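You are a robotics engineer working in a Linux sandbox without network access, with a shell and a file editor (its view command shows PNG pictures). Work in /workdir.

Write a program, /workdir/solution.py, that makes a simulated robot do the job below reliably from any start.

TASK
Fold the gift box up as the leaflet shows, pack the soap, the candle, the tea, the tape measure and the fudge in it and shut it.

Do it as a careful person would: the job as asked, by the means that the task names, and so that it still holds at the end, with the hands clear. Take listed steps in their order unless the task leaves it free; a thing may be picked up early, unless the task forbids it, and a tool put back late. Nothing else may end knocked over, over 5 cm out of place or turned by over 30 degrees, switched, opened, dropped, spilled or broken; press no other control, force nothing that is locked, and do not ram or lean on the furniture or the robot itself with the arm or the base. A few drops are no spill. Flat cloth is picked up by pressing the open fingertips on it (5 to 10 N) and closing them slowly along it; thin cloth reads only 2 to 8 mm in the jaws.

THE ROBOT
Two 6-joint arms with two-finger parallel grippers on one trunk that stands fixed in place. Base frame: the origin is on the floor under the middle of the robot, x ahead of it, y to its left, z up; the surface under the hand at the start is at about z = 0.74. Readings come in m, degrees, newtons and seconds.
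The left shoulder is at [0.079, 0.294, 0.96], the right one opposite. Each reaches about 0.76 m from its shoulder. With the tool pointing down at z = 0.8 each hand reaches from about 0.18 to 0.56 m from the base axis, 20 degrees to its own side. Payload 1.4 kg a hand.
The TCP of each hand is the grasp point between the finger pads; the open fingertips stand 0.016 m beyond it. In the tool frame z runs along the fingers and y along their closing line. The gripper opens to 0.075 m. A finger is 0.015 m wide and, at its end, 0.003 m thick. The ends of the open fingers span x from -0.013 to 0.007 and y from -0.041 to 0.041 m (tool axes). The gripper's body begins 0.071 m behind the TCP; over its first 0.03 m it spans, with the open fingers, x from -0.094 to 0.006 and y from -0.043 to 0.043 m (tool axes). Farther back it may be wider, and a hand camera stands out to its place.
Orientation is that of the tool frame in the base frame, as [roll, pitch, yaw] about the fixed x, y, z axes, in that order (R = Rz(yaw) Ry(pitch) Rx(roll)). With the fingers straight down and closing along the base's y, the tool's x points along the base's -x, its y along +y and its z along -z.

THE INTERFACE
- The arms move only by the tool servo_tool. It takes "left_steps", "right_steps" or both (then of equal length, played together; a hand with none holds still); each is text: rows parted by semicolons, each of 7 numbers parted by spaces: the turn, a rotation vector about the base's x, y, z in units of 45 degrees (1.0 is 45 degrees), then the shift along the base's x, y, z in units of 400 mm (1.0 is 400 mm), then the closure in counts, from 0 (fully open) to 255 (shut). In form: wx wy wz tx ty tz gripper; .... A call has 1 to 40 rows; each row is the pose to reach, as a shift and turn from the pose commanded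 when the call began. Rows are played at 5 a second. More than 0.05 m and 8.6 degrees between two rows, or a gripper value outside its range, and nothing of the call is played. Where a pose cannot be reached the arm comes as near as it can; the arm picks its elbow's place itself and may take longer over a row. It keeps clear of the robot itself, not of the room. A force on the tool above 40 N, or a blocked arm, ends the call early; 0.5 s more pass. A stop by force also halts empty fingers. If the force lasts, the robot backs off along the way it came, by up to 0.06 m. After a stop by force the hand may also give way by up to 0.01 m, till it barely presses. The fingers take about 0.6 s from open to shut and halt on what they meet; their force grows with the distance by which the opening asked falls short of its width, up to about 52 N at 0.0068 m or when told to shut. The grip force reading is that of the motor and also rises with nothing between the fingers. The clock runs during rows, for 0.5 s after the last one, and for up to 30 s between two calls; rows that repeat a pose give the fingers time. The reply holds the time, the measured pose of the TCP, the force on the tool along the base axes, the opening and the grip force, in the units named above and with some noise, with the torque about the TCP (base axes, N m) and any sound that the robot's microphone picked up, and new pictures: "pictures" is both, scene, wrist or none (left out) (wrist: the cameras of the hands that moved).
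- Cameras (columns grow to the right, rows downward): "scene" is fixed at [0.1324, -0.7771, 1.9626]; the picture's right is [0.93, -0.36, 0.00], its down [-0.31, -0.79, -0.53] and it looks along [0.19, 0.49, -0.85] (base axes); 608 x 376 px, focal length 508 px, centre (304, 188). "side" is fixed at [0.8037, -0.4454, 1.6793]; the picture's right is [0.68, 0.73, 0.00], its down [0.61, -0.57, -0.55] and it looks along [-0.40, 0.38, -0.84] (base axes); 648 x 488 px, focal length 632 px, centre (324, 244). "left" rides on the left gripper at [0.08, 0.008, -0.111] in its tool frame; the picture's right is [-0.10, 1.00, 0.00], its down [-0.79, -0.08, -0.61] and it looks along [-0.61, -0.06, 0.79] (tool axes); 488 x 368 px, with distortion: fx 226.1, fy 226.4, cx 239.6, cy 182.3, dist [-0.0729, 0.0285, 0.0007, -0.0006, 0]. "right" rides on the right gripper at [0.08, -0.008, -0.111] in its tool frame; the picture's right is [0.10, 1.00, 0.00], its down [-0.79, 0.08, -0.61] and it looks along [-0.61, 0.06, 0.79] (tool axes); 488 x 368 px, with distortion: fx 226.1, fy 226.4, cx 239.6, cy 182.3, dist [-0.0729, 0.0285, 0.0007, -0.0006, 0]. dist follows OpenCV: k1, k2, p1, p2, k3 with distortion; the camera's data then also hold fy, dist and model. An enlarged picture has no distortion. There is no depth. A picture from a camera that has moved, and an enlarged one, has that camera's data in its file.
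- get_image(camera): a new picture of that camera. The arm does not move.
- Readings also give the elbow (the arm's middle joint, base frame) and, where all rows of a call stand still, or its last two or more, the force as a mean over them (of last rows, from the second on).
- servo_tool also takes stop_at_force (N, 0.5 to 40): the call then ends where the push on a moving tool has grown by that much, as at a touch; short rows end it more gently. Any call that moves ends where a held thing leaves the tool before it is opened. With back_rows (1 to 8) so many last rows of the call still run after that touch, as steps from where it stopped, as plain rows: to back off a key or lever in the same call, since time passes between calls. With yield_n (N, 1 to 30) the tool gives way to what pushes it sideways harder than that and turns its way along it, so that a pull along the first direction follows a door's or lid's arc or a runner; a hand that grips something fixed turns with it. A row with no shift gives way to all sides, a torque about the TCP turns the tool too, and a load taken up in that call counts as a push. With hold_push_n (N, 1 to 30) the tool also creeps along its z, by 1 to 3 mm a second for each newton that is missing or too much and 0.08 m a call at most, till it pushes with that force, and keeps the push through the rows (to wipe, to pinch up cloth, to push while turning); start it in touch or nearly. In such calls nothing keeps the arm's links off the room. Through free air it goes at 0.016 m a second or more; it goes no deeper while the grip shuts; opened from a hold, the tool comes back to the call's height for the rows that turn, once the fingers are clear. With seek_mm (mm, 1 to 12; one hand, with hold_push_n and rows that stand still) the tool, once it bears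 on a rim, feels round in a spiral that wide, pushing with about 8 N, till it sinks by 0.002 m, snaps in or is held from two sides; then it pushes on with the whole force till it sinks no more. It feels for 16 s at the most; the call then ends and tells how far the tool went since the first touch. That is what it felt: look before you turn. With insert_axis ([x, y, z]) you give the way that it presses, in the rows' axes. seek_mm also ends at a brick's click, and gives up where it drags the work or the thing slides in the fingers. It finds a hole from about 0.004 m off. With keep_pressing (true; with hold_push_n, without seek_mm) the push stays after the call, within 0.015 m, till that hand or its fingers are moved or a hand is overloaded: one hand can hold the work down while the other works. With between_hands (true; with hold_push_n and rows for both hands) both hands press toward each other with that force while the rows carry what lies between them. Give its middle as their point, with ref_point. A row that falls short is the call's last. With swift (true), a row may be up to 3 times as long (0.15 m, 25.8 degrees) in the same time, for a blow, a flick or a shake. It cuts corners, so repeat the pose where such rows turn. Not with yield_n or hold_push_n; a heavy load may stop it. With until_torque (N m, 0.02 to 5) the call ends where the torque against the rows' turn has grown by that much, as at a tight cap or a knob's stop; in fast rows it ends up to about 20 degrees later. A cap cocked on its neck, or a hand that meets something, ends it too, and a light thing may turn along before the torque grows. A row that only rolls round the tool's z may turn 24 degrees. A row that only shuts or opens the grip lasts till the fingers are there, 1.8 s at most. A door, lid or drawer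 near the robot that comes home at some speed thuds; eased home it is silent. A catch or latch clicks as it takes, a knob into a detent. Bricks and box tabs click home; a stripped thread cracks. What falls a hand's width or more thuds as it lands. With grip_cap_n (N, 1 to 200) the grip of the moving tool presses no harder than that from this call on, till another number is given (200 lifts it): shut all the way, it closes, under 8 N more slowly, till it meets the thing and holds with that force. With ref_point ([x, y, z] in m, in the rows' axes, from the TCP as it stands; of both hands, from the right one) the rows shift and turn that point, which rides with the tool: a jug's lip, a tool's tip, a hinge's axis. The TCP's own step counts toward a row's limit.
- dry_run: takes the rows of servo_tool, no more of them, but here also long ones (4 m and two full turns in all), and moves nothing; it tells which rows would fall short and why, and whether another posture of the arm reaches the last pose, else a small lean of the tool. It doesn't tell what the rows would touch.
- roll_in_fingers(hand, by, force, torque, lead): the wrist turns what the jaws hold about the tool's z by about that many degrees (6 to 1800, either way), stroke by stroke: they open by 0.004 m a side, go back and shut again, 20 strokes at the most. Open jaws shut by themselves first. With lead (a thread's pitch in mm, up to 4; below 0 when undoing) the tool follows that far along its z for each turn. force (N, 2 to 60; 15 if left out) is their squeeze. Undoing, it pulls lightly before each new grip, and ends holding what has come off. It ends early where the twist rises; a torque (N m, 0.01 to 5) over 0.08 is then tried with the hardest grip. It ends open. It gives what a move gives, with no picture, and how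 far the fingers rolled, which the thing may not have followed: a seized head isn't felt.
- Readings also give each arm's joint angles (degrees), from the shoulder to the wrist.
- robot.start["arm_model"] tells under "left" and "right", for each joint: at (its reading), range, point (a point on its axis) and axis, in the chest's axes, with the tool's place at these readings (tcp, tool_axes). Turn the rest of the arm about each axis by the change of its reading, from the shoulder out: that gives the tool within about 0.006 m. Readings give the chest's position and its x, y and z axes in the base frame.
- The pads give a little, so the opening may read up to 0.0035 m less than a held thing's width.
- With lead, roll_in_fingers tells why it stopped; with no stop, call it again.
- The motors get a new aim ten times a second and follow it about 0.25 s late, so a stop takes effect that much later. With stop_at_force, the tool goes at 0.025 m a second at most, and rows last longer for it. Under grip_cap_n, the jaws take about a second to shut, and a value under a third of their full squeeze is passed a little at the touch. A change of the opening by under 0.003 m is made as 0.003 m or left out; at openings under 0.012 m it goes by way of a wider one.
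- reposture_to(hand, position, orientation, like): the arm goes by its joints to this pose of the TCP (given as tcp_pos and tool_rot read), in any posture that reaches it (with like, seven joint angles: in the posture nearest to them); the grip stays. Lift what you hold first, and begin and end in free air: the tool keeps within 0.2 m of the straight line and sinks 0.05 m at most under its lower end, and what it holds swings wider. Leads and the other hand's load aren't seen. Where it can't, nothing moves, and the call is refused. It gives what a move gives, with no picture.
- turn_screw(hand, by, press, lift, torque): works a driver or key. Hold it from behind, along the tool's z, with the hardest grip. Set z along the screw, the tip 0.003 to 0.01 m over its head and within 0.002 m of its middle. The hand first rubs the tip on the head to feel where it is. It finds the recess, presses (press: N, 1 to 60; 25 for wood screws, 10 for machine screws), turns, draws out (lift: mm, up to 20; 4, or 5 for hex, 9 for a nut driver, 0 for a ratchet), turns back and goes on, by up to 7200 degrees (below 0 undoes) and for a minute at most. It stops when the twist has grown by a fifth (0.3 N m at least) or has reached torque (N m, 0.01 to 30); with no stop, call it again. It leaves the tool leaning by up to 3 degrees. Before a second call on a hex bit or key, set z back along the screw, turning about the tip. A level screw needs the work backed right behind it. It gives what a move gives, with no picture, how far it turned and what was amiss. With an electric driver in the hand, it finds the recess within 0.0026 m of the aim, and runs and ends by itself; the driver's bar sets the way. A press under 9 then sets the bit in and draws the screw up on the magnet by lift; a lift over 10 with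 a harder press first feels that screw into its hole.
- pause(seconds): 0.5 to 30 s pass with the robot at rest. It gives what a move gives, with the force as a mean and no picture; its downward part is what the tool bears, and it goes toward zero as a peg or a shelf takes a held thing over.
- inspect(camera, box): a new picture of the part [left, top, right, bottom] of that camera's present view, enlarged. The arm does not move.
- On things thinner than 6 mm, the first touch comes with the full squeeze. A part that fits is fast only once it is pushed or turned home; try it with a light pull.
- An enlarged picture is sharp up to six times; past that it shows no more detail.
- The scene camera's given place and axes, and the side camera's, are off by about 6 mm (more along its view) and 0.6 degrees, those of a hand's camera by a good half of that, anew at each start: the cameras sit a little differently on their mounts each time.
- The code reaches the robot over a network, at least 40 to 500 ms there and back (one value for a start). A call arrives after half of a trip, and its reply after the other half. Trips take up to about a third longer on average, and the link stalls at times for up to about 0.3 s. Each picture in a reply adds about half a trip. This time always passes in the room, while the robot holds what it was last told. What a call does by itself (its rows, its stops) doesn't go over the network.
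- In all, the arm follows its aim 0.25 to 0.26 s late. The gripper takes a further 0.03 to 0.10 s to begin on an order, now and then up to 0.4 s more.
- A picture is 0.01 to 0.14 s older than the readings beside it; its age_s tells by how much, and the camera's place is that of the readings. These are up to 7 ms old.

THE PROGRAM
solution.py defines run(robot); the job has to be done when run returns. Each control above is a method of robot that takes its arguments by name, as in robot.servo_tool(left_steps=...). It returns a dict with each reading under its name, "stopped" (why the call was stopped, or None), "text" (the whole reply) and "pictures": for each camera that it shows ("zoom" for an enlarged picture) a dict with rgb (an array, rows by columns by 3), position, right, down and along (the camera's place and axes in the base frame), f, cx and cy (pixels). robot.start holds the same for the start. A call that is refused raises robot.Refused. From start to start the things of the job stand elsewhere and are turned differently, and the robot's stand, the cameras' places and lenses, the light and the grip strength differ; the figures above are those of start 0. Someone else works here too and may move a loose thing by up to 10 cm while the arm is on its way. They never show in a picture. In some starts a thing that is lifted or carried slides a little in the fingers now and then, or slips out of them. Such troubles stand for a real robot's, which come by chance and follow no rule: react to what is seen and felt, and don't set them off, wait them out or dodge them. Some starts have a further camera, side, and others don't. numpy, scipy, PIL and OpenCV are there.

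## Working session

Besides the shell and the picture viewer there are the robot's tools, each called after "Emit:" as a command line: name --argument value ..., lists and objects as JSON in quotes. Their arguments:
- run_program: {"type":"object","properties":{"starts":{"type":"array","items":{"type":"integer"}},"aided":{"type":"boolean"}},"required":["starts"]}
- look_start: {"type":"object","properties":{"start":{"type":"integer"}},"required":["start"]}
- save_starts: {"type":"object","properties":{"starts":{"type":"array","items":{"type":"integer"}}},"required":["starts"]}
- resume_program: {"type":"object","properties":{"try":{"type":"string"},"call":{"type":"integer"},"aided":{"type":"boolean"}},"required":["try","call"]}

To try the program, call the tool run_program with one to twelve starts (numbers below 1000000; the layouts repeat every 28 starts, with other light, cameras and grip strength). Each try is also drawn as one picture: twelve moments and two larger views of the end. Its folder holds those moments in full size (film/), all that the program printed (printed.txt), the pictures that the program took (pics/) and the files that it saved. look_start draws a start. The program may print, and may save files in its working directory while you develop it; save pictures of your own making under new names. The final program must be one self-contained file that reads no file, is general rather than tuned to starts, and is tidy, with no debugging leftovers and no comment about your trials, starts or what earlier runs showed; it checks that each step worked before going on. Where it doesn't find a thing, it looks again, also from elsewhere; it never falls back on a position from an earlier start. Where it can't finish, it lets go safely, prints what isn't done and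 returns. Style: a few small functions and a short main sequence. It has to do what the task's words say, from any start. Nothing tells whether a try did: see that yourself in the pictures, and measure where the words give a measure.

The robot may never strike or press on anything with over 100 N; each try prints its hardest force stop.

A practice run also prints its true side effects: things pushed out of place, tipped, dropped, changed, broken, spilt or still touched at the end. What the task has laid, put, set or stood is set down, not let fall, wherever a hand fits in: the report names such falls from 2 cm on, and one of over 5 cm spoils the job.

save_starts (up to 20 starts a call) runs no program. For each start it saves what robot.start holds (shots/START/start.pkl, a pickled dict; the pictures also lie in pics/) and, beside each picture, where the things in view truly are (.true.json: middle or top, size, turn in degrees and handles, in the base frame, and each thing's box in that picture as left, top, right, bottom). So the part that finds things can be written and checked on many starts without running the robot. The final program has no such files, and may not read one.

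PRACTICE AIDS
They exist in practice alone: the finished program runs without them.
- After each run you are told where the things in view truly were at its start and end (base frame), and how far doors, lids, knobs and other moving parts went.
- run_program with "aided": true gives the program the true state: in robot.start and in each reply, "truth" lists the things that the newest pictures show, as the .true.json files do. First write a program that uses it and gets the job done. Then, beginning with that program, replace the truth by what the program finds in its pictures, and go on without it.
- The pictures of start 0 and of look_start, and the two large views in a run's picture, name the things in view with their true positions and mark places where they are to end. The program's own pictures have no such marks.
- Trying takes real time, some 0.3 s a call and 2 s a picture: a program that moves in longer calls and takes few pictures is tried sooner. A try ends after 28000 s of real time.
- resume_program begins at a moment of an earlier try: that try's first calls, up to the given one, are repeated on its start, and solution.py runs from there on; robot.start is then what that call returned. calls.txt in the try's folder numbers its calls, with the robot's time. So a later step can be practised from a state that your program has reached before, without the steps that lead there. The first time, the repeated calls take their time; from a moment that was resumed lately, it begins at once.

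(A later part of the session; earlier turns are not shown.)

```bash
cd /workdir; for s in 84 85 87 88 90 91 92 93 94 97 72 77; do f=runs/095_start$s/out.txt; echo "== $s: $(grep CHECKPOINT $f | awk '{printf "%s:%s ",$2,$3}') sweeps $(grep -c '^sweep' $f) lifts $(grep -c '^lift' $f)"; grep "^{" $f | tail -3 | python3 -c "
import sys
for l in sys.stdin:
    d=eval(l); print('   ', {k:d.get(k) for k in ('BW','LID','LF','LLW','RLW')})"; grep "TROUBLE\|Error\|AGAIN" $f | cut -c1-150| tail -3; done; tail -12 runs/095_start91/out.txt | cut -c1-160
```

```text
== 84: survey:38 clear:108 sides:339 ears:415 front:456 wings:610 pack:692 shut:779  sweeps 2 lifts 1
    {'BW': None, 'LID': None, 'LF': None, 'LLW': None, 'RLW': None}
    {'BW': None, 'LID': None, 'LF': None, 'LLW': None, 'RLW': None}
== 85: survey:38 clear:131 sides:338 ears:407 front:442 wings:623 pack:721 shut:778  sweeps 1 lifts 1
    {'BW': None, 'LID': None, 'LF': None, 'LLW': None, 'RLW': None}
== 87: survey:38 clear:100 sides:444 ears:519 front:580 wings:743 pack:822 shut:948  sweeps 3 lifts 1
    {'BW': None, 'LID': None, 'LF': None, 'LLW': None, 'RLW': None}
    {'BW': None, 'LID': None, 'LF': None, 'LLW': None, 'RLW': None}
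    {'BW': None, 'LID': None, 'LF': None, 'LLW': None, 'RLW': None}
AGAIN the panel LS does not stay up
== 88: survey:38 clear:123 sides:593 ears:669 front:711 wings:862 pack:955 shut:1011  sweeps 1 lifts 1
    {'BW': None, 'LID': None, 'LF': None, 'LLW': None, 'RLW': None}
AGAIN the panel LS does not stay up
== 90: survey:38 clear:137 sides:322 ears:397 front:445 wings:596 pack:681 shut:795  sweeps 3 lifts 1
    {'BW': None, 'LID': None, 'LF': None, 'LLW': None, 'RLW': None}
    {'BW': None, 'LID': None, 'LF': None, 'LLW': None, 'RLW': None}
    {'BW': None, 'LID': None, 'LF': None, 'LLW': None, 'RLW': None}
== 91: survey:38  sweeps 0 lifts 0
AGAIN the candle is out of reach
AGAIN the candle is out of reach
TROUBLE the candle is out of reach
== 92: survey:38 clear:93 sides:283 ears:362 front:411 wings:602 pack:699  sweeps 12 lifts 1
    {'BW': None, 'LID': None, 'LF': None, 'LLW': None, 'RLW': None}
    {'BW': None, 'LID': None, 'LF': None, 'LLW': None, 'RLW': None}
    {'BW': None, 'LID': None, 'LF': None, 'LLW': None, 'RLW': None}
AGAIN the lid does not stay shut
    if _N[0] > MAXCALLS: raise RuntimeError('too many calls')
RuntimeError: too many calls
== 93: survey:39 clear:115 sides:325 ears:400  sweeps 0 lifts 0
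AGAIN the inner wall does not click in
AGAIN the inner wall does not click in
TROUBLE the inner wall does not click in
== 94: survey:38 clear:119 sides:518 ears:597 front:632 wings:795 pack:882 shut:1077  sweeps 5 lifts 1
    {'BW': None, 'LID': None, 'LF': None, 'LLW': None, 'RLW': None}
    {'BW': None, 'LID': None, 'LF': None, 'LLW': None, 'RLW': None}
    {'BW': None, 'LID': None, 'LF': None, 'LLW': None, 'RLW': None}
AGAIN the panel LS does not stay up
== 97: survey:38 clear:79 sides:462 ears:538 front:577 wings:813 pack:893 shut:949  sweeps 1 lifts 1
    {'BW': None, 'LID': None, 'LF': None, 'LLW': None, 'RLW': None}
== 72: survey:38 clear:115 sides:313 ears:382 front:426 wings:586 pack:676 shut:838  sweeps 4 lifts 1
    {'BW': None, 'LID': None, 'LF': None, 'LLW': None, 'RLW': None}
    {'BW': None, 'LID': None, 'LF': None, 'LLW': None, 'RLW': None}
    {'BW': None, 'LID': None, 'LF': None, 'LLW': None, 'RLW': None}
== 77: survey:38 clear:136 sides:312 ears:386 front:428 wings:616 pack:700 shut:805  sweeps 2 lifts 1
    {'BW': None, 'LID': None, 'LF': None, 'LLW': None, 'RLW': None}
    {'BW': None, 'LID': None, 'LF': None, 'LLW': None, 'RLW': None}
[92 205s] fudge moved 0,-1,-0 err 3,-1,0 z 750
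[94 213s] picked fudge  | r 65,-466,3 d -2,2,-5 F 1,-0,2 w 36.0 f 6
[99 222s] above  | r -36,-628,27 d -4,2,-2 F -1,-1,-0 w 36.0 f 6
[100 224s] down  | r -36,-628,4 d -5,2,1 F 0,-0,3 w 36.0 f 6
  sees 0.98
[103 229s] fudge moved 4,-1,0 err 4,-4,0 z 750
AGAIN the candle is out of reach
[107 237s 0.7] look moved 1,-1,0 fits 323/1 err 1,-1,0.0
AGAIN the candle is out of reach
[109 237s 0.7] look moved 0,-0,0 fits 321/0 err 1,-1,0.0
AGAIN the candle is out of reach
TROUBLE the candle is out of reach
```

```bash
cd /workdir && for s in 84 85 88 90 72 77; do echo "== $s"; sed -n '/CHECKPOINT pack/,$p' runs/095_start$s/out.txt | grep -v "holds wall\|BEFORE\|^{" | awk '/^sweep/{n++} n<=2' | cut -c1-190 | sed -E 's/ w [0-9.]+ f [0-9]+//g; s/\[([0-9]+) [0-9]+s[^]]*\]/\1/' | head -42; done | head -170
```

```text
== 84
CHECKPOINT pack 692
spot [0.452 0.012] 180 score 11.9 (here -4.4)
lead 11/11 by left 87,50,30
695 led IW=99.4 | l 70,75,28 d -2,-1,-3 F 3,-1,-0
698 look moved -6,2,-1 fits 330/9 err -1,-3,0.3 RBE=90.4(-6.1)! LBE=90.8(-3.9) IW=89.6(-0.1)
lift [0, -30] 63
706 lifted LID=11.9 WT=80.8 | l -2,-88,28 d -2,0,1 F 1,-1,12
712 look moved -0,0,-1 fits 325/13 err -2,-2,-0.3 IW=89.5(-0.1) LFE=89.6(+60.2)! LID=-0.9(+0.9)
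sweep (180, 15) False tuck (0, -30) BW 14 LID -0
719 swept LID=22.8 | l 2,-87,26 d 2,1,-1 F 2,0,11
723 swept BW=90.5 LID=62.3 | r -1,23,94 d -1,-4,1 F -1,-0,3
725 taken over IW=98.0 LID=63.3 | r -1,23,92 d -1,-4,-1 F -1,-0,2
727 key 0 LID=65.1 | r -1,99,37 d -1,1,-1 F 1,1,0
728 key 1 BW=89.7 LF=99.4 LID=67.9 | r -1,99,35 d -1,1,-3 F 3,11,1
729 key 2 BW=89.0 | r -1,100,35 d -1,2,-3 F 2,12,1
730 key 3 BW=87.9 LID=79.5 | l 8,-39,79 d 8,-7,-5 F -1,-7,2 | r -1,100,35 d -1,2,-3 F 2,11,1
731 key 4 BW=86.7 LBE=89.3 LID=84.7 RBE=89.3 | l 8,-40,69 d 8,-6,-7 F -2,-5,3 | r -1,99,35 d -1,1,-3 F 2,9,0
732 key 5 LID=82.4 RLW=90.7 | l 6,-38,75 d 6,-4,5 F 5,-11,9 | r -2,100,36 d -2,2,-2 F 1,9,1
733 key 6  | l 4,-38,75 d 4,9,7 F 0,0,6 | r -3,99,36 d -3,1,-2 F 2,2,2
734 key 7 LID=83.5 | l 3,-37,73 d 3,12,13 F 5,-5,13 | r -3,99,36 d -3,1,-2 F 1,2,1
735 key 8 LF=98.6 LID=85.4 | l 2,-38,69 d 2,12,15 F 3,-6,21 | r -4,100,37 d -4,2,-1 F 1,2,1
736 key 9  | l 1,-36,69 d 1,14,14 F 5,-7,21 | r -5,100,36 d -5,2,-2 F 1,2,1
737 up LF=91.2 LID=84.3 | r -5,100,36 d -5,2,-2 F 3,1,0
  lid 24488,12340,9642,9524,11687,12392,8630
743 look moved -5,-3,-1 fits 138/10 err -1,-7,-0.3
sweep (180, 0) True tuck (0, -30) BW 85 LID 85
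753 swept  | l 4,-98,3 d 4,3,3 F -0,-2,12 | r -2,74,60 d -2,-8,-5 F 2,1,3
757 swept  | r -1,73,59 d -1,-9,-6 F 3,2,2
759 taken over  | r -2,73,60 d -2,-9,-5 F 2,2,2
761 key 0  | r -0,100,36 d -0,2,-2 F 3,2,0
762 key 1  | r -0,75,43 d -0,-23,5 F 2,2,-1
763 key 2 LID=83.5 | r 0,66,48 d 0,-32,10 F 3,3,0
764 key 3  | l 14,16,78 d 14,48,-7 F -2,2,-1 | r 0,66,48 d 0,-32,10 F 2,2,0
765 key 4  | l 11,14,78 d 11,48,3 F -2,2,0 | r -0,66,49 d -0,-32,11 F 3,3,0
766 key 5 LID=86.6 | l 7,11,70 d 7,45,0 F 3,-1,2 | r -1,66,49 d -1,-32,11 F 2,0,1
767 key 6 BW=90.6 LBE=92.2 LID=88.6 RBE=92.2 | l 4,-40,60 d 4,7,-7 F -2,3,-0 | r -9,90,40 d -9,-8,2 F 0,-1,-0
768 key 7 LF=88.7 LID=91.6 LS=89.5 RS=89.5 | l 3,-44,58 d 3,5,-2 F 2,-1,7 | r -9,90,40 d -9,-8,2 F 2,-1,-0
769 key 8 BW=88.6 LBE=89.5 LF=86.3 LID=93.6 RBE=89.5 | l 3,-42,58 d 3,8,3 F 2,0,15 | r -9,90,40 d -9,-8,2 F -0,0,1
770 key 9  | l 2,-42,59 d 2,8,4 F 2,1,19 | r -9,90,39 d -9,-8,1 F 1,-0,1
771 up  | r -9,91,39 d -9,-7,1 F 2,-0,1
  lid 29591,17420,16299,15732,17669,13799,13512
777 look moved -1,-45,1 fits 117/13 err -3,-2,0.1
== 85
CHECKPOINT pack 721
spot [ 0.416 -0.013] 180 score 12.0 (here -99.0)
lead 11/11 by left 88,50,30
724 led IW=98.7 | l 64,80,30 d 4,1,-1 F 3,-1,1
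727 look moved 5,3,-1 fits 343/41 err 0,0,0.4 IW=89.5(-1.5)
lift [0, -15] 54
735 lifted FW=90.4 LF=61.0 LID=11.4 WT=80.8 | l -0,-88,25 d -0,0,-2 F -1,-0,13
741 look moved -1,1,0 fits 364/18 err -0,0,-0.2 IW=89.5(-1.5) LID=-1.0(+1.0)
sweep (180, 15) False tuck (0, -30) BW 10 LID -0
748 swept LF=61.7 LID=22.3 | l 2,-87,25 d 2,1,-2 F -0,0,13
752 swept BW=90.5 LID=61.0 | r 1,23,94 d 1,-4,1 F 0,0,2
754 taken over IW=98.2 LID=63.1 | r 1,23,91 d 1,-4,-2 F 0,1,1
756 key 0 LID=65.2 | r 2,97,40 d 2,-1,2 F 3,1,1
757 key 1 LF=99.3 LID=67.4 | r 1,98,38 d 1,-0,0 F 3,9,2
758 key 2 BW=89.7 | r 1,98,38 d 1,0,-0 F 3,11,2
759 key 3 LID=77.8 | l 7,-40,79 d 7,-8,-6 F -2,-6,3 | r 1,98,38 d 1,0,-0 F 3,12,3
760 key 4 BW=88.8 LID=82.4 | l 6,-41,68 d 6,-7,-7 F -1,-6,2 | r 0,99,38 d 0,1,-0 F 3,10,2
761 key 5 BW=86.4 | l 3,-37,75 d 3,-4,6 F 5,-12,10 | r 0,99,38 d 0,1,-0 F 3,11,2
762 key 6  | l -0,-37,76 d -0,11,8 F -1,1,5 | r -1,98,38 d -1,-0,0 F 2,2,1
763 key 7  | l -1,-36,75 d -1,13,15 F 4,-6,14 | r -2,98,38 d -2,0,0 F 2,1,1
764 key 8 LF=98.2 LID=85.8 | l -3,-36,72 d -3,13,17 F 5,-8,19 | r -3,99,38 d -3,1,0 F 1,2,1
765 key 9 LID=86.9 | l -4,-36,71 d -4,14,16 F 3,-8,19 | r -3,100,38 d -3,2,-0 F 1,3,2
766 up LF=91.2 LID=83.9 | r -4,101,37 d -4,3,-1 F 1,0,1
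  lid 21787,12690,7478,7922,9010,7970,5258
  unsure 95 57 0,-2,0,-0,4,0,0,-7,0,0,0,1,-0,0,0
  unsure 110 39 0,-2,0,-0,1,5,0,-7,0,-0,0,5,-0,0,0
  unsure 115 86 0,-2,0,-0,2,2,0,-3,0,0,0,0,-0,0,0
775 look moved -14,3,-1 fits 115/86 UNSURE err -10,-1,-0.2 BOXWRONG
CHECKPOINT shut 778
== 88
CHECKPOINT pack 955
spot [0.416 0.012] 180 score 11.9 (here -9.5)
lead 11/11 by left 88,50,30
958 led IW=98.4 | l 73,80,29 d 6,0,-2 F 2,-1,1
  unsure 298 38 0,20,0,0,-0,-0,-2,-2,6,2,0,5,-0,-5,7
963 look moved 4,-2,-1 fits 333/53 err -2,-1,0.1 RBE=90.0(+8.1)! RS=88.6(-3.9) RFE=89.9(+5.6) IW=89.6(-0.6) FW=89.5(+19.7)! LS=88.7(+5.4) LF=66.3(-6.9)! RLW=90.3(-3.3)
lift [0, -30] 63
971 lifted LF=61.5 LID=11.7 | l 2,-85,25 d 2,3,-2 F -0,-0,11
977 look moved -1,3,-1 fits 203/34 err -4,-1,-0.4 FW=89.5(+19.3)! IW=89.5(-0.6) RFE=89.6(+7.3)! RLW=90.2(-3.2) LID=-0.9(+0.9) LLW=91.7(+5.3)
sweep (180, 15) False tuck (0, -30) BW 15 LID 0
984 swept LF=66.7 LID=22.1 | l 2,-86,25 d 2,2,-2 F 2,-1,10
988 swept BW=90.5 LID=61.4 | r -0,21,95 d -0,-6,3 F -1,-1,3
990 taken over IW=97.9 LID=63.5 | r 0,23,91 d 0,-4,-1 F -1,0,2
992 key 0 LID=65.8 | r -1,98,38 d -1,-0,-0 F 2,1,2
993 key 1 LF=100.6 LID=67.5 | r -1,98,37 d -1,0,-1 F 2,10,2
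994 key 2 BW=89.4 | r -0,99,36 d -0,1,-2 F 2,12,1
995 key 3 BW=88.3 LID=79.0 | l 7,-37,79 d 7,-6,-6 F -1,-6,2 | r -0,99,36 d -0,1,-2 F 3,12,2
996 key 4 BW=86.7 LBE=89.3 LID=84.5 RBE=89.3 | l 6,-39,69 d 6,-5,-6 F -2,-5,1 | r -1,99,36 d -1,1,-2 F 2,8,0
997 key 5 LID=82.1 | l 4,-37,76 d 4,-3,7 F 6,-12,10 | r -1,99,36 d -1,1,-2 F 0,9,3
998 key 6  | l 2,-37,76 d 2,11,9 F 1,1,6 | r -2,98,37 d -2,-0,-1 F 2,2,1
999 key 7 LID=83.3 | l 1,-35,75 d 1,15,15 F 5,-6,14 | r -3,98,37 d -3,0,-1 F 1,2,2
1000 key 8 LF=99.4 LID=85.8 | l -1,-35,72 d -1,15,17 F 4,-7,21 | r -4,99,37 d -4,1,-1 F 2,2,1
1001 key 9 LID=88.7 | l -2,-32,71 d -2,17,16 F 4,-8,22 | r -5,101,36 d -5,3,-2 F 2,3,1
1002 up LF=91.1 LID=84.4 | r -5,101,37 d -5,3,-1 F 2,1,0
  lid 17991,21581,20421,16003,19778,6382,3429
1008 look moved -1,4,-1 fits 180/15 err 1,-1,-0.5
CHECKPOINT shut 1011
== 90
CHECKPOINT pack 681
spot [0.412 0.012] 180 score 12.0 (here -99.0)
lead 11/11 by left 87,50,30
684 led  | l 72,88,29 d 2,-0,-1 F 2,-1,0
687 look moved 1,4,-1 fits 318/3 err -0,1,-0.4
lift [0, -30] 63
695 lifted LID=11.8 | l 2,-88,25 d 2,-0,-2 F 1,0,10
701 look moved 1,-0,-1 fits 290/11 err -1,-2,-0.3 LID=-0.9(+0.9)
sweep (180, 15) False tuck (0, -15) BW 14 LID 0
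708 swept LID=22.0 | l 2,-87,24 d 2,1,-3 F -0,0,10
712 swept BW=90.5 LID=61.1 | r 2,22,94 d 2,-5,2 F 1,0,3
  NOTE 714 left hand out of reach, approached as far as the arm can: row 7 (row 7: the arm would meet the other arm; short by 0.011 m and 2.0 degrees)
trying again: a move fell short
  NOTE 715 left hand out of reach, approached as far as the arm can: row 6 (row 6: the arm would meet the other arm; short by 0.009 m and 1.0 degrees)
  NOTE 716 left hand out of reach, approached as far as the arm can: row 5 (row 5: the arm would meet the other arm; short by 0.018 m and 1.0 degrees)
  lid 13519,12482,9534,10555,9982,21463,21245
722 look moved 2,3,-0 fits 336/6 err 0,-0,-0.6
sweep (180, 0) True tuck (0, -15) BW 53 LID 27
732 swept LID=63.1 | l -13,-82,43 d -13,19,43 F 2,-9,31 | r 2,82,62 d 2,1,-3 F 2,5,2
736 swept LID=64.4 | r 2,78,61 d 2,-3,-3 F 3,2,3
738 taken over FW=89.4 LID=69.5 RFE=89.6 | r 1,77,60 d 1,-5,-4 F 2,2,2
740 key 0 LID=72.5 | r 0,99,37 d 0,1,-1 F 3,1,1
741 key 1 LID=77.3 | r -2,79,43 d -2,-19,5 F 2,2,-0
742 key 2 LID=75.9 | r -4,69,50 d -4,-29,12 F 2,2,1
743 key 3 LID=84.0 | l -2,19,71 d -2,51,-14 F -1,-0,1 | r -5,68,51 d -5,-30,13 F 1,3,2
744 key 4 LID=85.3 | l -2,18,70 d -2,52,-6 F -1,1,4 | r -5,63,53 d -5,-35,15 F 4,1,0
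745 key 5 LID=86.3 | l -4,18,65 d -4,52,-4 F 4,-1,8 | r -7,65,52 d -7,-33,14 F 0,1,-0
746 key 6  | l -11,-28,60 d -11,20,-7 F -1,4,5 | r -12,89,43 d -12,-9,5 F 0,-0,0
747 key 7  | l -12,-29,56 d -12,21,-4 F 2,1,11 | r -11,89,43 d -11,-9,5 F -0,-1,1
748 key 8 LID=87.1 | l -12,-28,56 d -12,21,1 F 1,1,19 | r -11,89,43 d -11,-9,5 F 1,-0,0
749 key 9  | l -12,-28,56 d -12,22,1 F 1,0,24 | r -11,90,42 d -11,-8,4 F 0,-0,0
750 up BW=85.6 LF=47.7 LID=76.3 | r -11,90,42 d -11,-8,4 F -0,0,1
  lid 26330,27451,25596,20424,25417,11268,12740
  unsure 327 7 0,-0,0,0,-13,-11,-12,1,0,-2,1,-0,0,-1,-1
757 look moved -8,-64,2 fits 331/6 err -0,-1,-0.7
== 72
CHECKPOINT pack 676
spot [ 0.411 -0.014] -172 score 12.0 (here 0.5)
lead 11/11 by left 87,50,30
679 led IW=98.8 | l 74,91,28 d -3,-2,-2 F 2,-1,-1
682 look moved -6,6,-1 fits 400/13 err -0,2,-0.7 IW=89.5(+0.4)
lift [0, -30] 63
690 lifted LF=68.0 LID=11.6 WT=80.9 | l -0,-87,25 d -0,1,-2 F 1,-1,11
696 look moved 1,2,-1 fits 403/7 err 0,1,-0.2 LF=70.4(+0.0) IW=89.5(+0.4) LID=-0.8(+0.8)
sweep (180, 15) False tuck (0, -30) BW 16 LID -0
703 swept LID=22.5 | l 3,-86,24 d 3,2,-3 F 1,-0,11
707 swept BW=90.5 LID=61.4 | r -0,21,94 d -0,-6,2 F -0,-0,3
709 taken over IW=98.3 LID=63.8 | r 0,22,89 d 0,-5,-3 F 1,0,2
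711 key 0 LID=65.5 | r 4,98,35 d 4,-0,-3 F -0,1,1
712 key 1 BW=89.5 LF=100.9 LID=67.6 | r 5,98,33 d 5,0,-5 F 1,10,4
713 key 2 BW=87.7 LID=69.2 | r 5,100,32 d 5,2,-6 F 2,12,4
714 key 3 BW=86.2 LBE=89.3 LID=80.5 RBE=89.3 | l 5,-39,79 d 5,-7,-6 F -1,-6,4 | r 4,99,33 d 4,1,-5 F 1,9,3
715 key 4 LID=84.2 | l 5,-40,69 d 5,-6,-6 F -1,-5,1 | r 4,99,33 d 4,1,-5 F 2,9,4
716 key 5 LID=81.3 RLW=90.2 | l 3,-38,77 d 3,-4,7 F 3,-13,8 | r 4,99,33 d 4,1,-5 F 2,8,3
717 key 6  | l 1,-37,75 d 1,11,8 F -1,2,6 | r 4,98,34 d 4,0,-4 F 1,1,0
718 key 7  | l -0,-35,77 d -0,14,17 F 4,-6,13 | r 4,99,33 d 4,1,-5 F -1,1,1
719 key 8 LID=84.0 | l -1,-35,73 d -1,15,18 F 3,-8,19 | r 3,100,33 d 3,2,-5 F 0,2,1
720 key 9 LF=99.8 LID=84.9 | l -2,-34,72 d -2,16,17 F 4,-8,21 | r 3,100,33 d 3,2,-5 F -0,1,2
721 up LF=91.0 LID=81.5 | r 4,101,31 d 4,3,-7 F 1,0,-0
  lid 18168,19798,18088,13189,17764,4719,3578
  unsure 164 42 0,0,0,0,-8,-2,-0,0,0,0,0,1,0,0,0
  unsure 164 42 0,0,0,0,-8,-2,-0,0,0,-0,0,1,0,0,0
730 look moved -3,5,-1 fits 163/8 err 0,1,-0.8
sweep (180, 0) True tuck (0, -30) BW 81 LID 87
740 swept BW=87.2 LF=92.1 LID=80.6 | l 4,-100,2 d 4,1,2 F -0,-2,13 | r -1,76,58 d -1,-5,-7 F 2,2,2
744 swept BW=87.9 LF=93.0 LID=79.7 | r -1,76,57 d -1,-6,-7 F 1,1,2
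746 taken over  | r -1,75,58 d -1,-7,-7 F 1,2,3
748 key 0 BW=84.8 LF=70.6 LID=71.7 | r 1,97,33 d 1,-1,-5 F -0,-0,1
```

```bash
cd /workdir && ls -d runs/08[5-9]* runs/09[0-3]* | tr '\n' ' '; echo; for d in runs/089* runs/090* runs/091*; do echo "$d $(head -2 $d/calls.txt | tr '\n' ';') $(tail -1 $d/calls.txt) | $(head -c 200 $d/printed.txt | head -2) | $(head -1 $d/out.txt | cut -c1-80) | $(stat -c %y $d/out.txt | cut -c12-19)"; done; for s in 73 74 75 78 72; do echo "== $s"; sed -n '/CHECKPOINT pack/,$p' runs/092_start$s/out.txt | awk '/^sweep/{n++} n==1' | grep "key [3-9]\| up " | cut -c1-190 | sed -E 's/ w [0-9.]+ f [0-9]+//g; s/\[([0-9]+) [0-9]+s[^]]*\]/\1/; s/\| r .*//'; done
```

```text
runs/085_start2 runs/086_start2 runs/087_start2 runs/088_start0 runs/088_start1 runs/088_start10 runs/088_start12 runs/088_start13 runs/088_start3 runs/088_start33 runs/088_start4 runs/088_start6 runs/088_start7 runs/088_start8 runs/088_start9 runs/089_start9 runs/090_start9 runs/091_start9 runs/092_start58 runs/092_start61 runs/092_start67 runs/092_start70 runs/092_start71 runs/092_start72 runs/092_start73 runs/092_start74 runs/092_start75 runs/092_start76 runs/092_start77 runs/092_start78 runs/093_start70 
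runs/089_start9 1 3.2 s servo_tool;2 3.3 s get_image; 834 1948.2 s get_image |  | spot [0.422 0.037] 180 score 12.0 (here -5.1) | 08:16:13
runs/090_start9 1 3.2 s servo_tool;2 3.3 s get_image; 858 2009.9 s get_image |  | spot [0.422 0.037] 180 score 12.0 (here -5.1) | 08:38:42
runs/091_start9 1 3.2 s servo_tool;2 3.3 s get_image; 856 2021.4 s get_image |  | spot [0.422 0.037] 180 score 12.0 (here -5.1) | 08:44:30
== 73
738 key 3 BW=86.1 LID=79.9 RLW=90.6 | l 4,-36,81 d 4,-5,-3 F -2,-7,3 
739 key 4 BW=86.8 LID=86.2 | l 4,-39,64 d 4,-4,-4 F -3,-6,1 
740 key 5 BW=88.9 LF=98.9 | l 3,-43,59 d 3,-1,-4 F -2,3,2 
741 key 6 LF=86.1 LID=93.8 | l 3,-45,56 d 3,5,-6 F 1,0,3 
742 key 7 RBE=90.6 | l 3,-46,55 d 3,6,2 F 1,1,13 
743 key 8 BW=87.9 RBE=89.5 | l 2,-44,55 d 2,8,2 F 3,-1,18 
744 up  
== 74
770 key 3 BW=85.9 LID=78.4 RLW=90.5 | l 5,-38,82 d 5,-6,-3 F -3,-7,3 
771 key 4 LID=84.5 | l 4,-41,65 d 4,-6,-3 F -1,-6,3 
772 key 5 BW=89.8 LBE=90.3 RBE=91.1 | l 1,-44,58 d 1,-2,-6 F -2,3,2 
773 key 6 BW=90.5 LF=89.3 LID=91.1 | l 1,-48,54 d 1,2,-8 F 1,1,2 
774 key 7  | l 2,-49,53 d 2,3,-1 F -2,0,11 
775 key 8  | l 1,-48,53 d 1,4,-1 F -1,0,17 
776 up BW=87.5 LF=86.8 LID=92.9 RBE=90.0 
== 75
909 key 3 LBE=89.4 LID=86.4 RBE=89.3 | l -0,100,35 d -0,2,-3 F -2,10,1 
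910 key 4 LF=91.8 LID=88.5 | l -0,100,35 d -0,2,-3 F -2,11,1 
911 key 5  | l 2,98,37 d 2,0,-1 F -3,2,1 
912 key 6 LF=89.8 | l 3,98,37 d 3,0,-1 F -3,2,1 
== 78
809 key 3 LID=76.8 | l 2,-38,80 d 2,-6,-4 F -3,-6,2 
810 key 4 BW=86.8 LBE=89.3 LID=86.0 RBE=89.3 | l 2,-40,63 d 2,-5,-6 F -2,-4,0 
811 key 5 LF=90.1 LID=88.2 | l 2,-44,59 d 2,-2,-4 F -2,4,1 
812 key 6 BW=89.5 LBE=92.3 LF=87.4 LID=92.7 RBE=92.3 | l 5,-50,54 d 5,0,-8 F 2,-0,3 
813 key 7  | l 6,-51,52 d 6,1,-1 F 1,-1,11 
814 key 8  | l 6,-49,52 d 6,3,-1 F 0,-0,15 
815 up BW=88.7 LBE=91.3 LF=86.5 LID=93.5 RBE=91.3 
== 72
772 key 3 BW=87.2 LID=81.1 | l 8,-38,75 d 8,-6,-9 F -1,-7,3 
773 key 4 LBE=89.4 LID=88.5 RBE=89.5 | l 7,-40,58 d 7,-5,-10 F -2,-5,2 
774 key 5 LID=90.3 | l 6,-42,56 d 6,0,-7 F -2,3,3 
775 key 6 LF=98.0 LID=91.7 | l 6,-38,65 d 6,12,3 F 4,-6,10 
776 key 7 LF=96.4 LID=92.5 | l 6,-38,62 d 6,14,9 F 3,-7,15 
777 key 8 LF=95.6 | l 4,-36,62 d 4,16,8 F 4,-9,20 
778 up LF=103.4 
```

View /workdir/runs/095_start72/sheet.png

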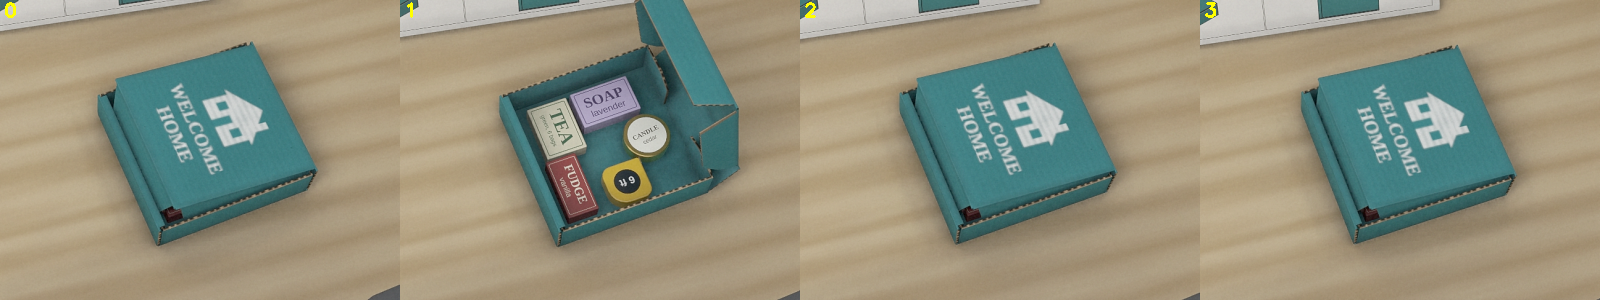

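```bash
cd /workdir && for s in 92 94 87; do echo "== $s"; sed -n '/CHECKPOINT pack/,$p' runs/095_start$s/out.txt | grep -v "holds wall\|BEFORE\|^{\|key [2678]\|  lid " | awk '/^sweep/{n++} n>=1 && n<=3' | cut -c1-200 | sed -E 's/ w [0-9.]+ f [0-9]+//g; s/\[([0-9]+) [0-9]+s[^]]*\]/\1/; s/ [RL][BF]E=[0-9.]+//g' | head -40; done
```

```text
== 92
sweep (180, 15) False tuck (0, -15) BW 15 LID -0
726 swept LF=65.2 LID=20.9 | l 4,-87,24 d 4,1,-3 F -0,1,10
730 swept BW=90.5 LID=60.3 | r 1,24,94 d 1,-3,1 F -0,0,2
732 taken over LID=62.7 WT=88.0 | r 2,26,89 d 2,-1,-3 F -0,-0,1
  NOTE 733 right hand out of reach, approached as far as the arm can: row 1 (row 1: the arm would meet the other arm; short by 0.043 m and 4.0 degrees)
trying again: a move fell short
740 look moved 1,2,-0 fits 250/3 err -0,-1,-0.8 LID=42.9(+3.5) LF=54.3(+3.0)
sweep (180, 0) True tuck (0, -15) BW 49 LID 46
  NOTE 749 stopped in row 8 (right hand): LIMIT at 40 N  [0.0, -0.3, 0.0] [-1.4, 0.1, 0.8]
trying again: stopped in row 8 (right hand): the force on the tool passed 
  unsure 181 31 0,-0,0,0,-8,2,2,3,0,-2,0,-1,0,3,-25
759 look moved 1,17,-1 fits 180/31 err 1,-1,-0.6 LF=54.3(+5.2) LID=41.4(-39.4)!
sweep (180, 15) False tuck (0, -15) BW 9 LID 2
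768 swept LID=57.4 | l 3,-86,25 d 3,2,-2 F -0,0,10
772 swept BW=67.9 LID=58.3 LLW=90.1 RLW=89.6 | r -13,15,122 d -13,-11,29 F 2,5,13
  NOTE 774 left hand out of reach, approached as far as the arm can: row 6 (row 6: the arm would meet the other arm; short by 0.009 m and 2.0 degrees)
trying again: a move fell short
  unsure 213 6 0,-0,0,-0,-4,0,-4,-1,0,1,0,0,0,2,17
782 look moved -10,-44,-0 fits 215/6 err 0,-1,-0.8
== 94
sweep (180, 15) False tuck (0, -30) BW 14 LID -0
903 swept LF=67.6 LID=22.3 | l 3,-86,27 d 3,2,0 F 2,-0,12
907 swept BW=90.5 LID=62.7 | r 1,22,94 d 1,-5,1 F -1,-0,2
909 taken over IW=98.9 LID=64.8 | r 1,22,90 d 1,-4,-3 F -0,0,2
911 key 0  | r -2,98,38 d -2,0,0 F 3,2,1
912 key 1 BW=89.6 LF=100.0 LID=67.9 | r -1,99,36 d -1,1,-2 F 3,11,3
914 key 3 BW=87.4 LF=100.7 LID=79.2 | l 7,-38,81 d 7,-7,-3 F -2,-6,5 | r -1,100,36 d -1,2,-2 F 3,13,2
915 key 4 LF=106.0 | l 6,-38,77 d 6,-4,2 F -0,-5,4 | r -2,99,36 d -2,1,-2 F 4,10,0
916 key 5 BW=85.9 | l 3,-35,82 d 3,-1,13 F 6,-14,11 | r -3,100,36 d -3,2,-2 F 2,10,2
920 key 9  | l -3,-32,77 d -3,18,22 F 5,-9,24 | r -6,102,37 d -6,4,-1 F 3,3,1
921 up BW=87.8 LF=68.1 LID=67.6 | r -6,101,37 d -6,3,-1 F 2,2,0
  unsure 62 46 0,0,0,0,-3,4,1,-0,0,0,-0,0,0,0,0
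  unsure 62 52 0,0,0,0,-4,4,0,1,0,0,-0,0,0,0,0
  unsure 74 37 0,0,0,0,-2,3,1,1,0,0,-0,0,0,0,0
930 look moved -17,-8,-8 fits 74/37 UNSURE err -14,-12,-6.3 BOXWRONG
sweep (180, 0) True tuck (0, -30) BW 45 LID 48
940 swept BW=90.5 LID=74.7 | l 4,-101,4 d 4,0,4 F 3,-2,13 | r 1,80,61 d 1,-2,-4 F 3,3,3
944 swept LID=75.5 LLW=93.3 | r 1,79,61 d 1,-3,-4 F 2,3,3
946 taken over  | r 1,78,61 d 1,-4,-4 F 3,3,2
948 key 0 BW=87.8 LID=68.7 | r -1,102,35 d -1,4,-3 F 2,1,-0
949 key 1 BW=84.9 LF=97.2 LID=72.5 | r 1,102,34 d 1,4,-4 F 1,9,0
951 key 3 BW=86.1 LID=80.2 LLW=92.5 | l 3,-37,82 d 3,-5,-2 F -3,-6,3 | r 1,102,34 d 1,4,-4 F 3,11,0
952 key 4 LF=106.4 | l 4,-36,78 d 4,-2,2 F -1,-7,4 | r 1,102,34 d 1,4,-4 F 1,9,0
953 key 5 LID=79.4 | l 2,-34,80 d 2,-0,11 F 5,-11,10 | r 0,101,34 d 0,3,-4 F 0,10,1
957 key 9  | l -5,-33,79 d -5,17,24 F 6,-6,26 | r -3,102,34 d -3,4,-4 F 1,3,1
958 up LF=68.1 LID=68.7 | r -3,102,33 d -3,4,-5 F 1,1,0
  unsure 60 53 0,0,0,0,-1,2,0,0,0,0,1,0,0,0,0
  unsure 60 52 0,0,0,0,-4,5,0,0,0,0,1,0,0,0,0
  unsure 73 42 0,0,0,0,-3,4,0,0,0,0,1,0,0,0,0
967 look moved -9,-9,-2 fits 73/42 UNSURE err -15,-14,-6.7 BOXWRONG
sweep (180, 0) True tuck (0, -30) BW 44 LID 49
976 swept BW=90.5 LID=74.6 | l 4,-97,5 d 4,4,5 F 1,-1,12 | r -0,79,62 d -0,-3,-2 F 3,4,3
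980 swept LID=75.7 RLW=92.4 | r -0,78,61 d -0,-4,-3 F 3,4,2
982 taken over  | r 0,77,61 d 0,-5,-4 F 2,4,2
984 key 0 BW=87.7 LID=69.0 | r -1,101,36 d -1,3,-2 F 2,2,1
985 key 1 BW=85.1 LF=91.9 LID=73.3 | r 1,102,35 d 1,4,-3 F 3,10,1
987 key 3 BW=86.2 LF=98.1 LID=80.3 | l 5,-37,82 d 5,-5,-2 F -2,-7,3 | r 1,102,34 d 1,4,-4 F 3,10,1
988 key 4 LF=105.6 | l 5,-36,80 d 5,-2,5 F -1,-6,5 | r 1,101,35 d 1,3,-3 F 2,10,0
989 key 5  | l 3,-35,80 d 3,-2,11 F 6,-12,10 | r 1,101,35 d 1,3,-3 F 2,11,2
993 key 9  | l -6,-34,79 d -6,16,25 F 5,-5,24 | r -3,101,36 d -3,3,-2 F 0,3,0
== 87
sweep (180, 15) False tuck (0, -30) BW 14 LID -0
849 swept LID=23.1 | l 2,-86,26 d 2,2,-1 F -1,1,12
853 swept BW=90.5 LID=62.7 | r 1,23,93 d 1,-4,1 F -1,0,2
855 taken over LID=64.5 WT=88.4 | r 2,23,90 d 2,-4,-3 F 0,0,2
857 key 0  | r 1,98,37 d 1,0,-1 F 3,1,1
858 key 1 BW=89.8 LF=101.6 LID=66.4 | r 1,99,35 d 1,1,-3 F 2,10,2
860 key 3 BW=86.1 LID=80.1 | l 5,-38,80 d 5,-7,-5 F -1,-7,3 | r 1,99,35 d 1,1,-3 F 2,9,-1
861 key 4 LID=83.6 | l 5,-40,71 d 5,-6,-5 F -2,-5,2 | r 0,99,35 d 0,1,-3 F 3,9,1
862 key 5 LID=80.9 RLW=88.3 | l 3,-37,77 d 3,-3,8 F 4,-11,9 | r -0,99,36 d -0,1,-2 F 1,8,1
866 key 9  | l -2,-34,71 d -2,16,16 F 5,-10,22 | r -3,100,36 d -3,2,-2 F 2,3,1
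867 up LF=91.2 LID=82.9 | r -3,100,36 d -3,2,-2 F 2,0,1
  unsure 155 37 0,1,0,0,-12,-2,1,-1,0,0,0,1,-0,0,0
  unsure 53 88 0,-1,0,-0,11,13,0,6,0,-0,0,-0,0,0,-9
876 look moved -4,-1,-0 fits 153/27 err -1,-3,0.6
sweep (180, 0) True tuck (0, -30) BW 76 LID 88
886 swept BW=87.0 | l 3,-101,2 d 3,-0,2 F -0,-2,13 | r 0,77,59 d 0,-5,-6 F 4,2,2
890 swept LF=92.4 LID=81.8 | r 1,75,60 d 1,-7,-5 F 3,1,2
892 taken over BW=87.7 RS=90.1 | r 0,75,59 d 0,-7,-5 F 3,3,2
894 key 0 BW=84.9 LF=67.2 LID=72.1 | r -1,99,35 d -1,1,-3 F 1,-0,1
895 key 1 LF=100.1 | r -0,98,33 d -0,-0,-5 F 4,7,0
897 key 3 BW=86.2 LID=81.0 | l 6,-40,79 d 6,-8,-6 F -2,-7,3 | r -0,97,33 d -0,-1,-5 F 2,8,0
898 key 4 LID=84.3 | l 5,-41,70 d 5,-7,-6 F -1,-6,2 | r -0,97,33 d -0,-1,-5 F 2,8,0
899 key 5 LID=81.7 | l 4,-39,76 d 4,-6,7 F 4,-12,9 | r -1,97,34 d -1,-1,-4 F 2,8,1
903 key 9  | l -1,-36,69 d -1,14,14 F 4,-8,21 | r -3,98,34 d -3,0,-4 F 3,2,1
904 up LF=91.1 | r -4,99,34 d -4,1,-4 F 3,1,1
  unsure 158 33 0,0,0,0,-11,-1,0,-1,0,0,0,0,0,0,0
  unsure 157 33 0,0,0,0,-11,-1,0,-1,0,0,0,0,0,0,0
913 look moved -4,-1,-0 fits 156/23 err -1,-3,0.2
sweep (180, 0) True tuck (0, -30) BW 76 LID 90
922 swept BW=87.4 LF=92.0 LID=84.0 | l 4,-99,2 d 4,2,2 F -0,-0,12 | r 0,77,59 d 0,-5,-6 F 3,2,1
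926 swept  | r 0,76,59 d 0,-7,-6 F 3,1,1
928 taken over  | r -0,75,59 d -0,-8,-6 F 3,2,3
930 key 0 BW=86.6 LF=91.2 | r -1,99,36 d -1,1,-2 F 2,0,0
931 key 1  | r 0,74,43 d 0,-24,5 F 3,2,-0
933 key 3  | l 9,15,84 d 9,47,-0 F -2,2,1 | r 1,66,47 d 1,-32,9 F 3,2,0
934 key 4  | l 6,11,79 d 6,45,4 F -2,2,-1 | r 1,66,47 d 1,-32,9 F 1,2,0
935 key 5  | l 0,9,75 d 0,43,6 F 2,-1,1 | r -0,67,48 d -0,-31,10 F 2,0,1
939 key 9 BW=89.6 LF=87.5 LID=92.6 | l 5,-48,58 d 5,2,3 F 2,-1,20 | r -7,91,39 d -7,-7,1 F 2,0,0
940 up  | r -7,91,39 d -7,-7,1 F 2,-0,1
946 look moved 1,-42,1 fits 177/19 err -1,-1,-0.2
```

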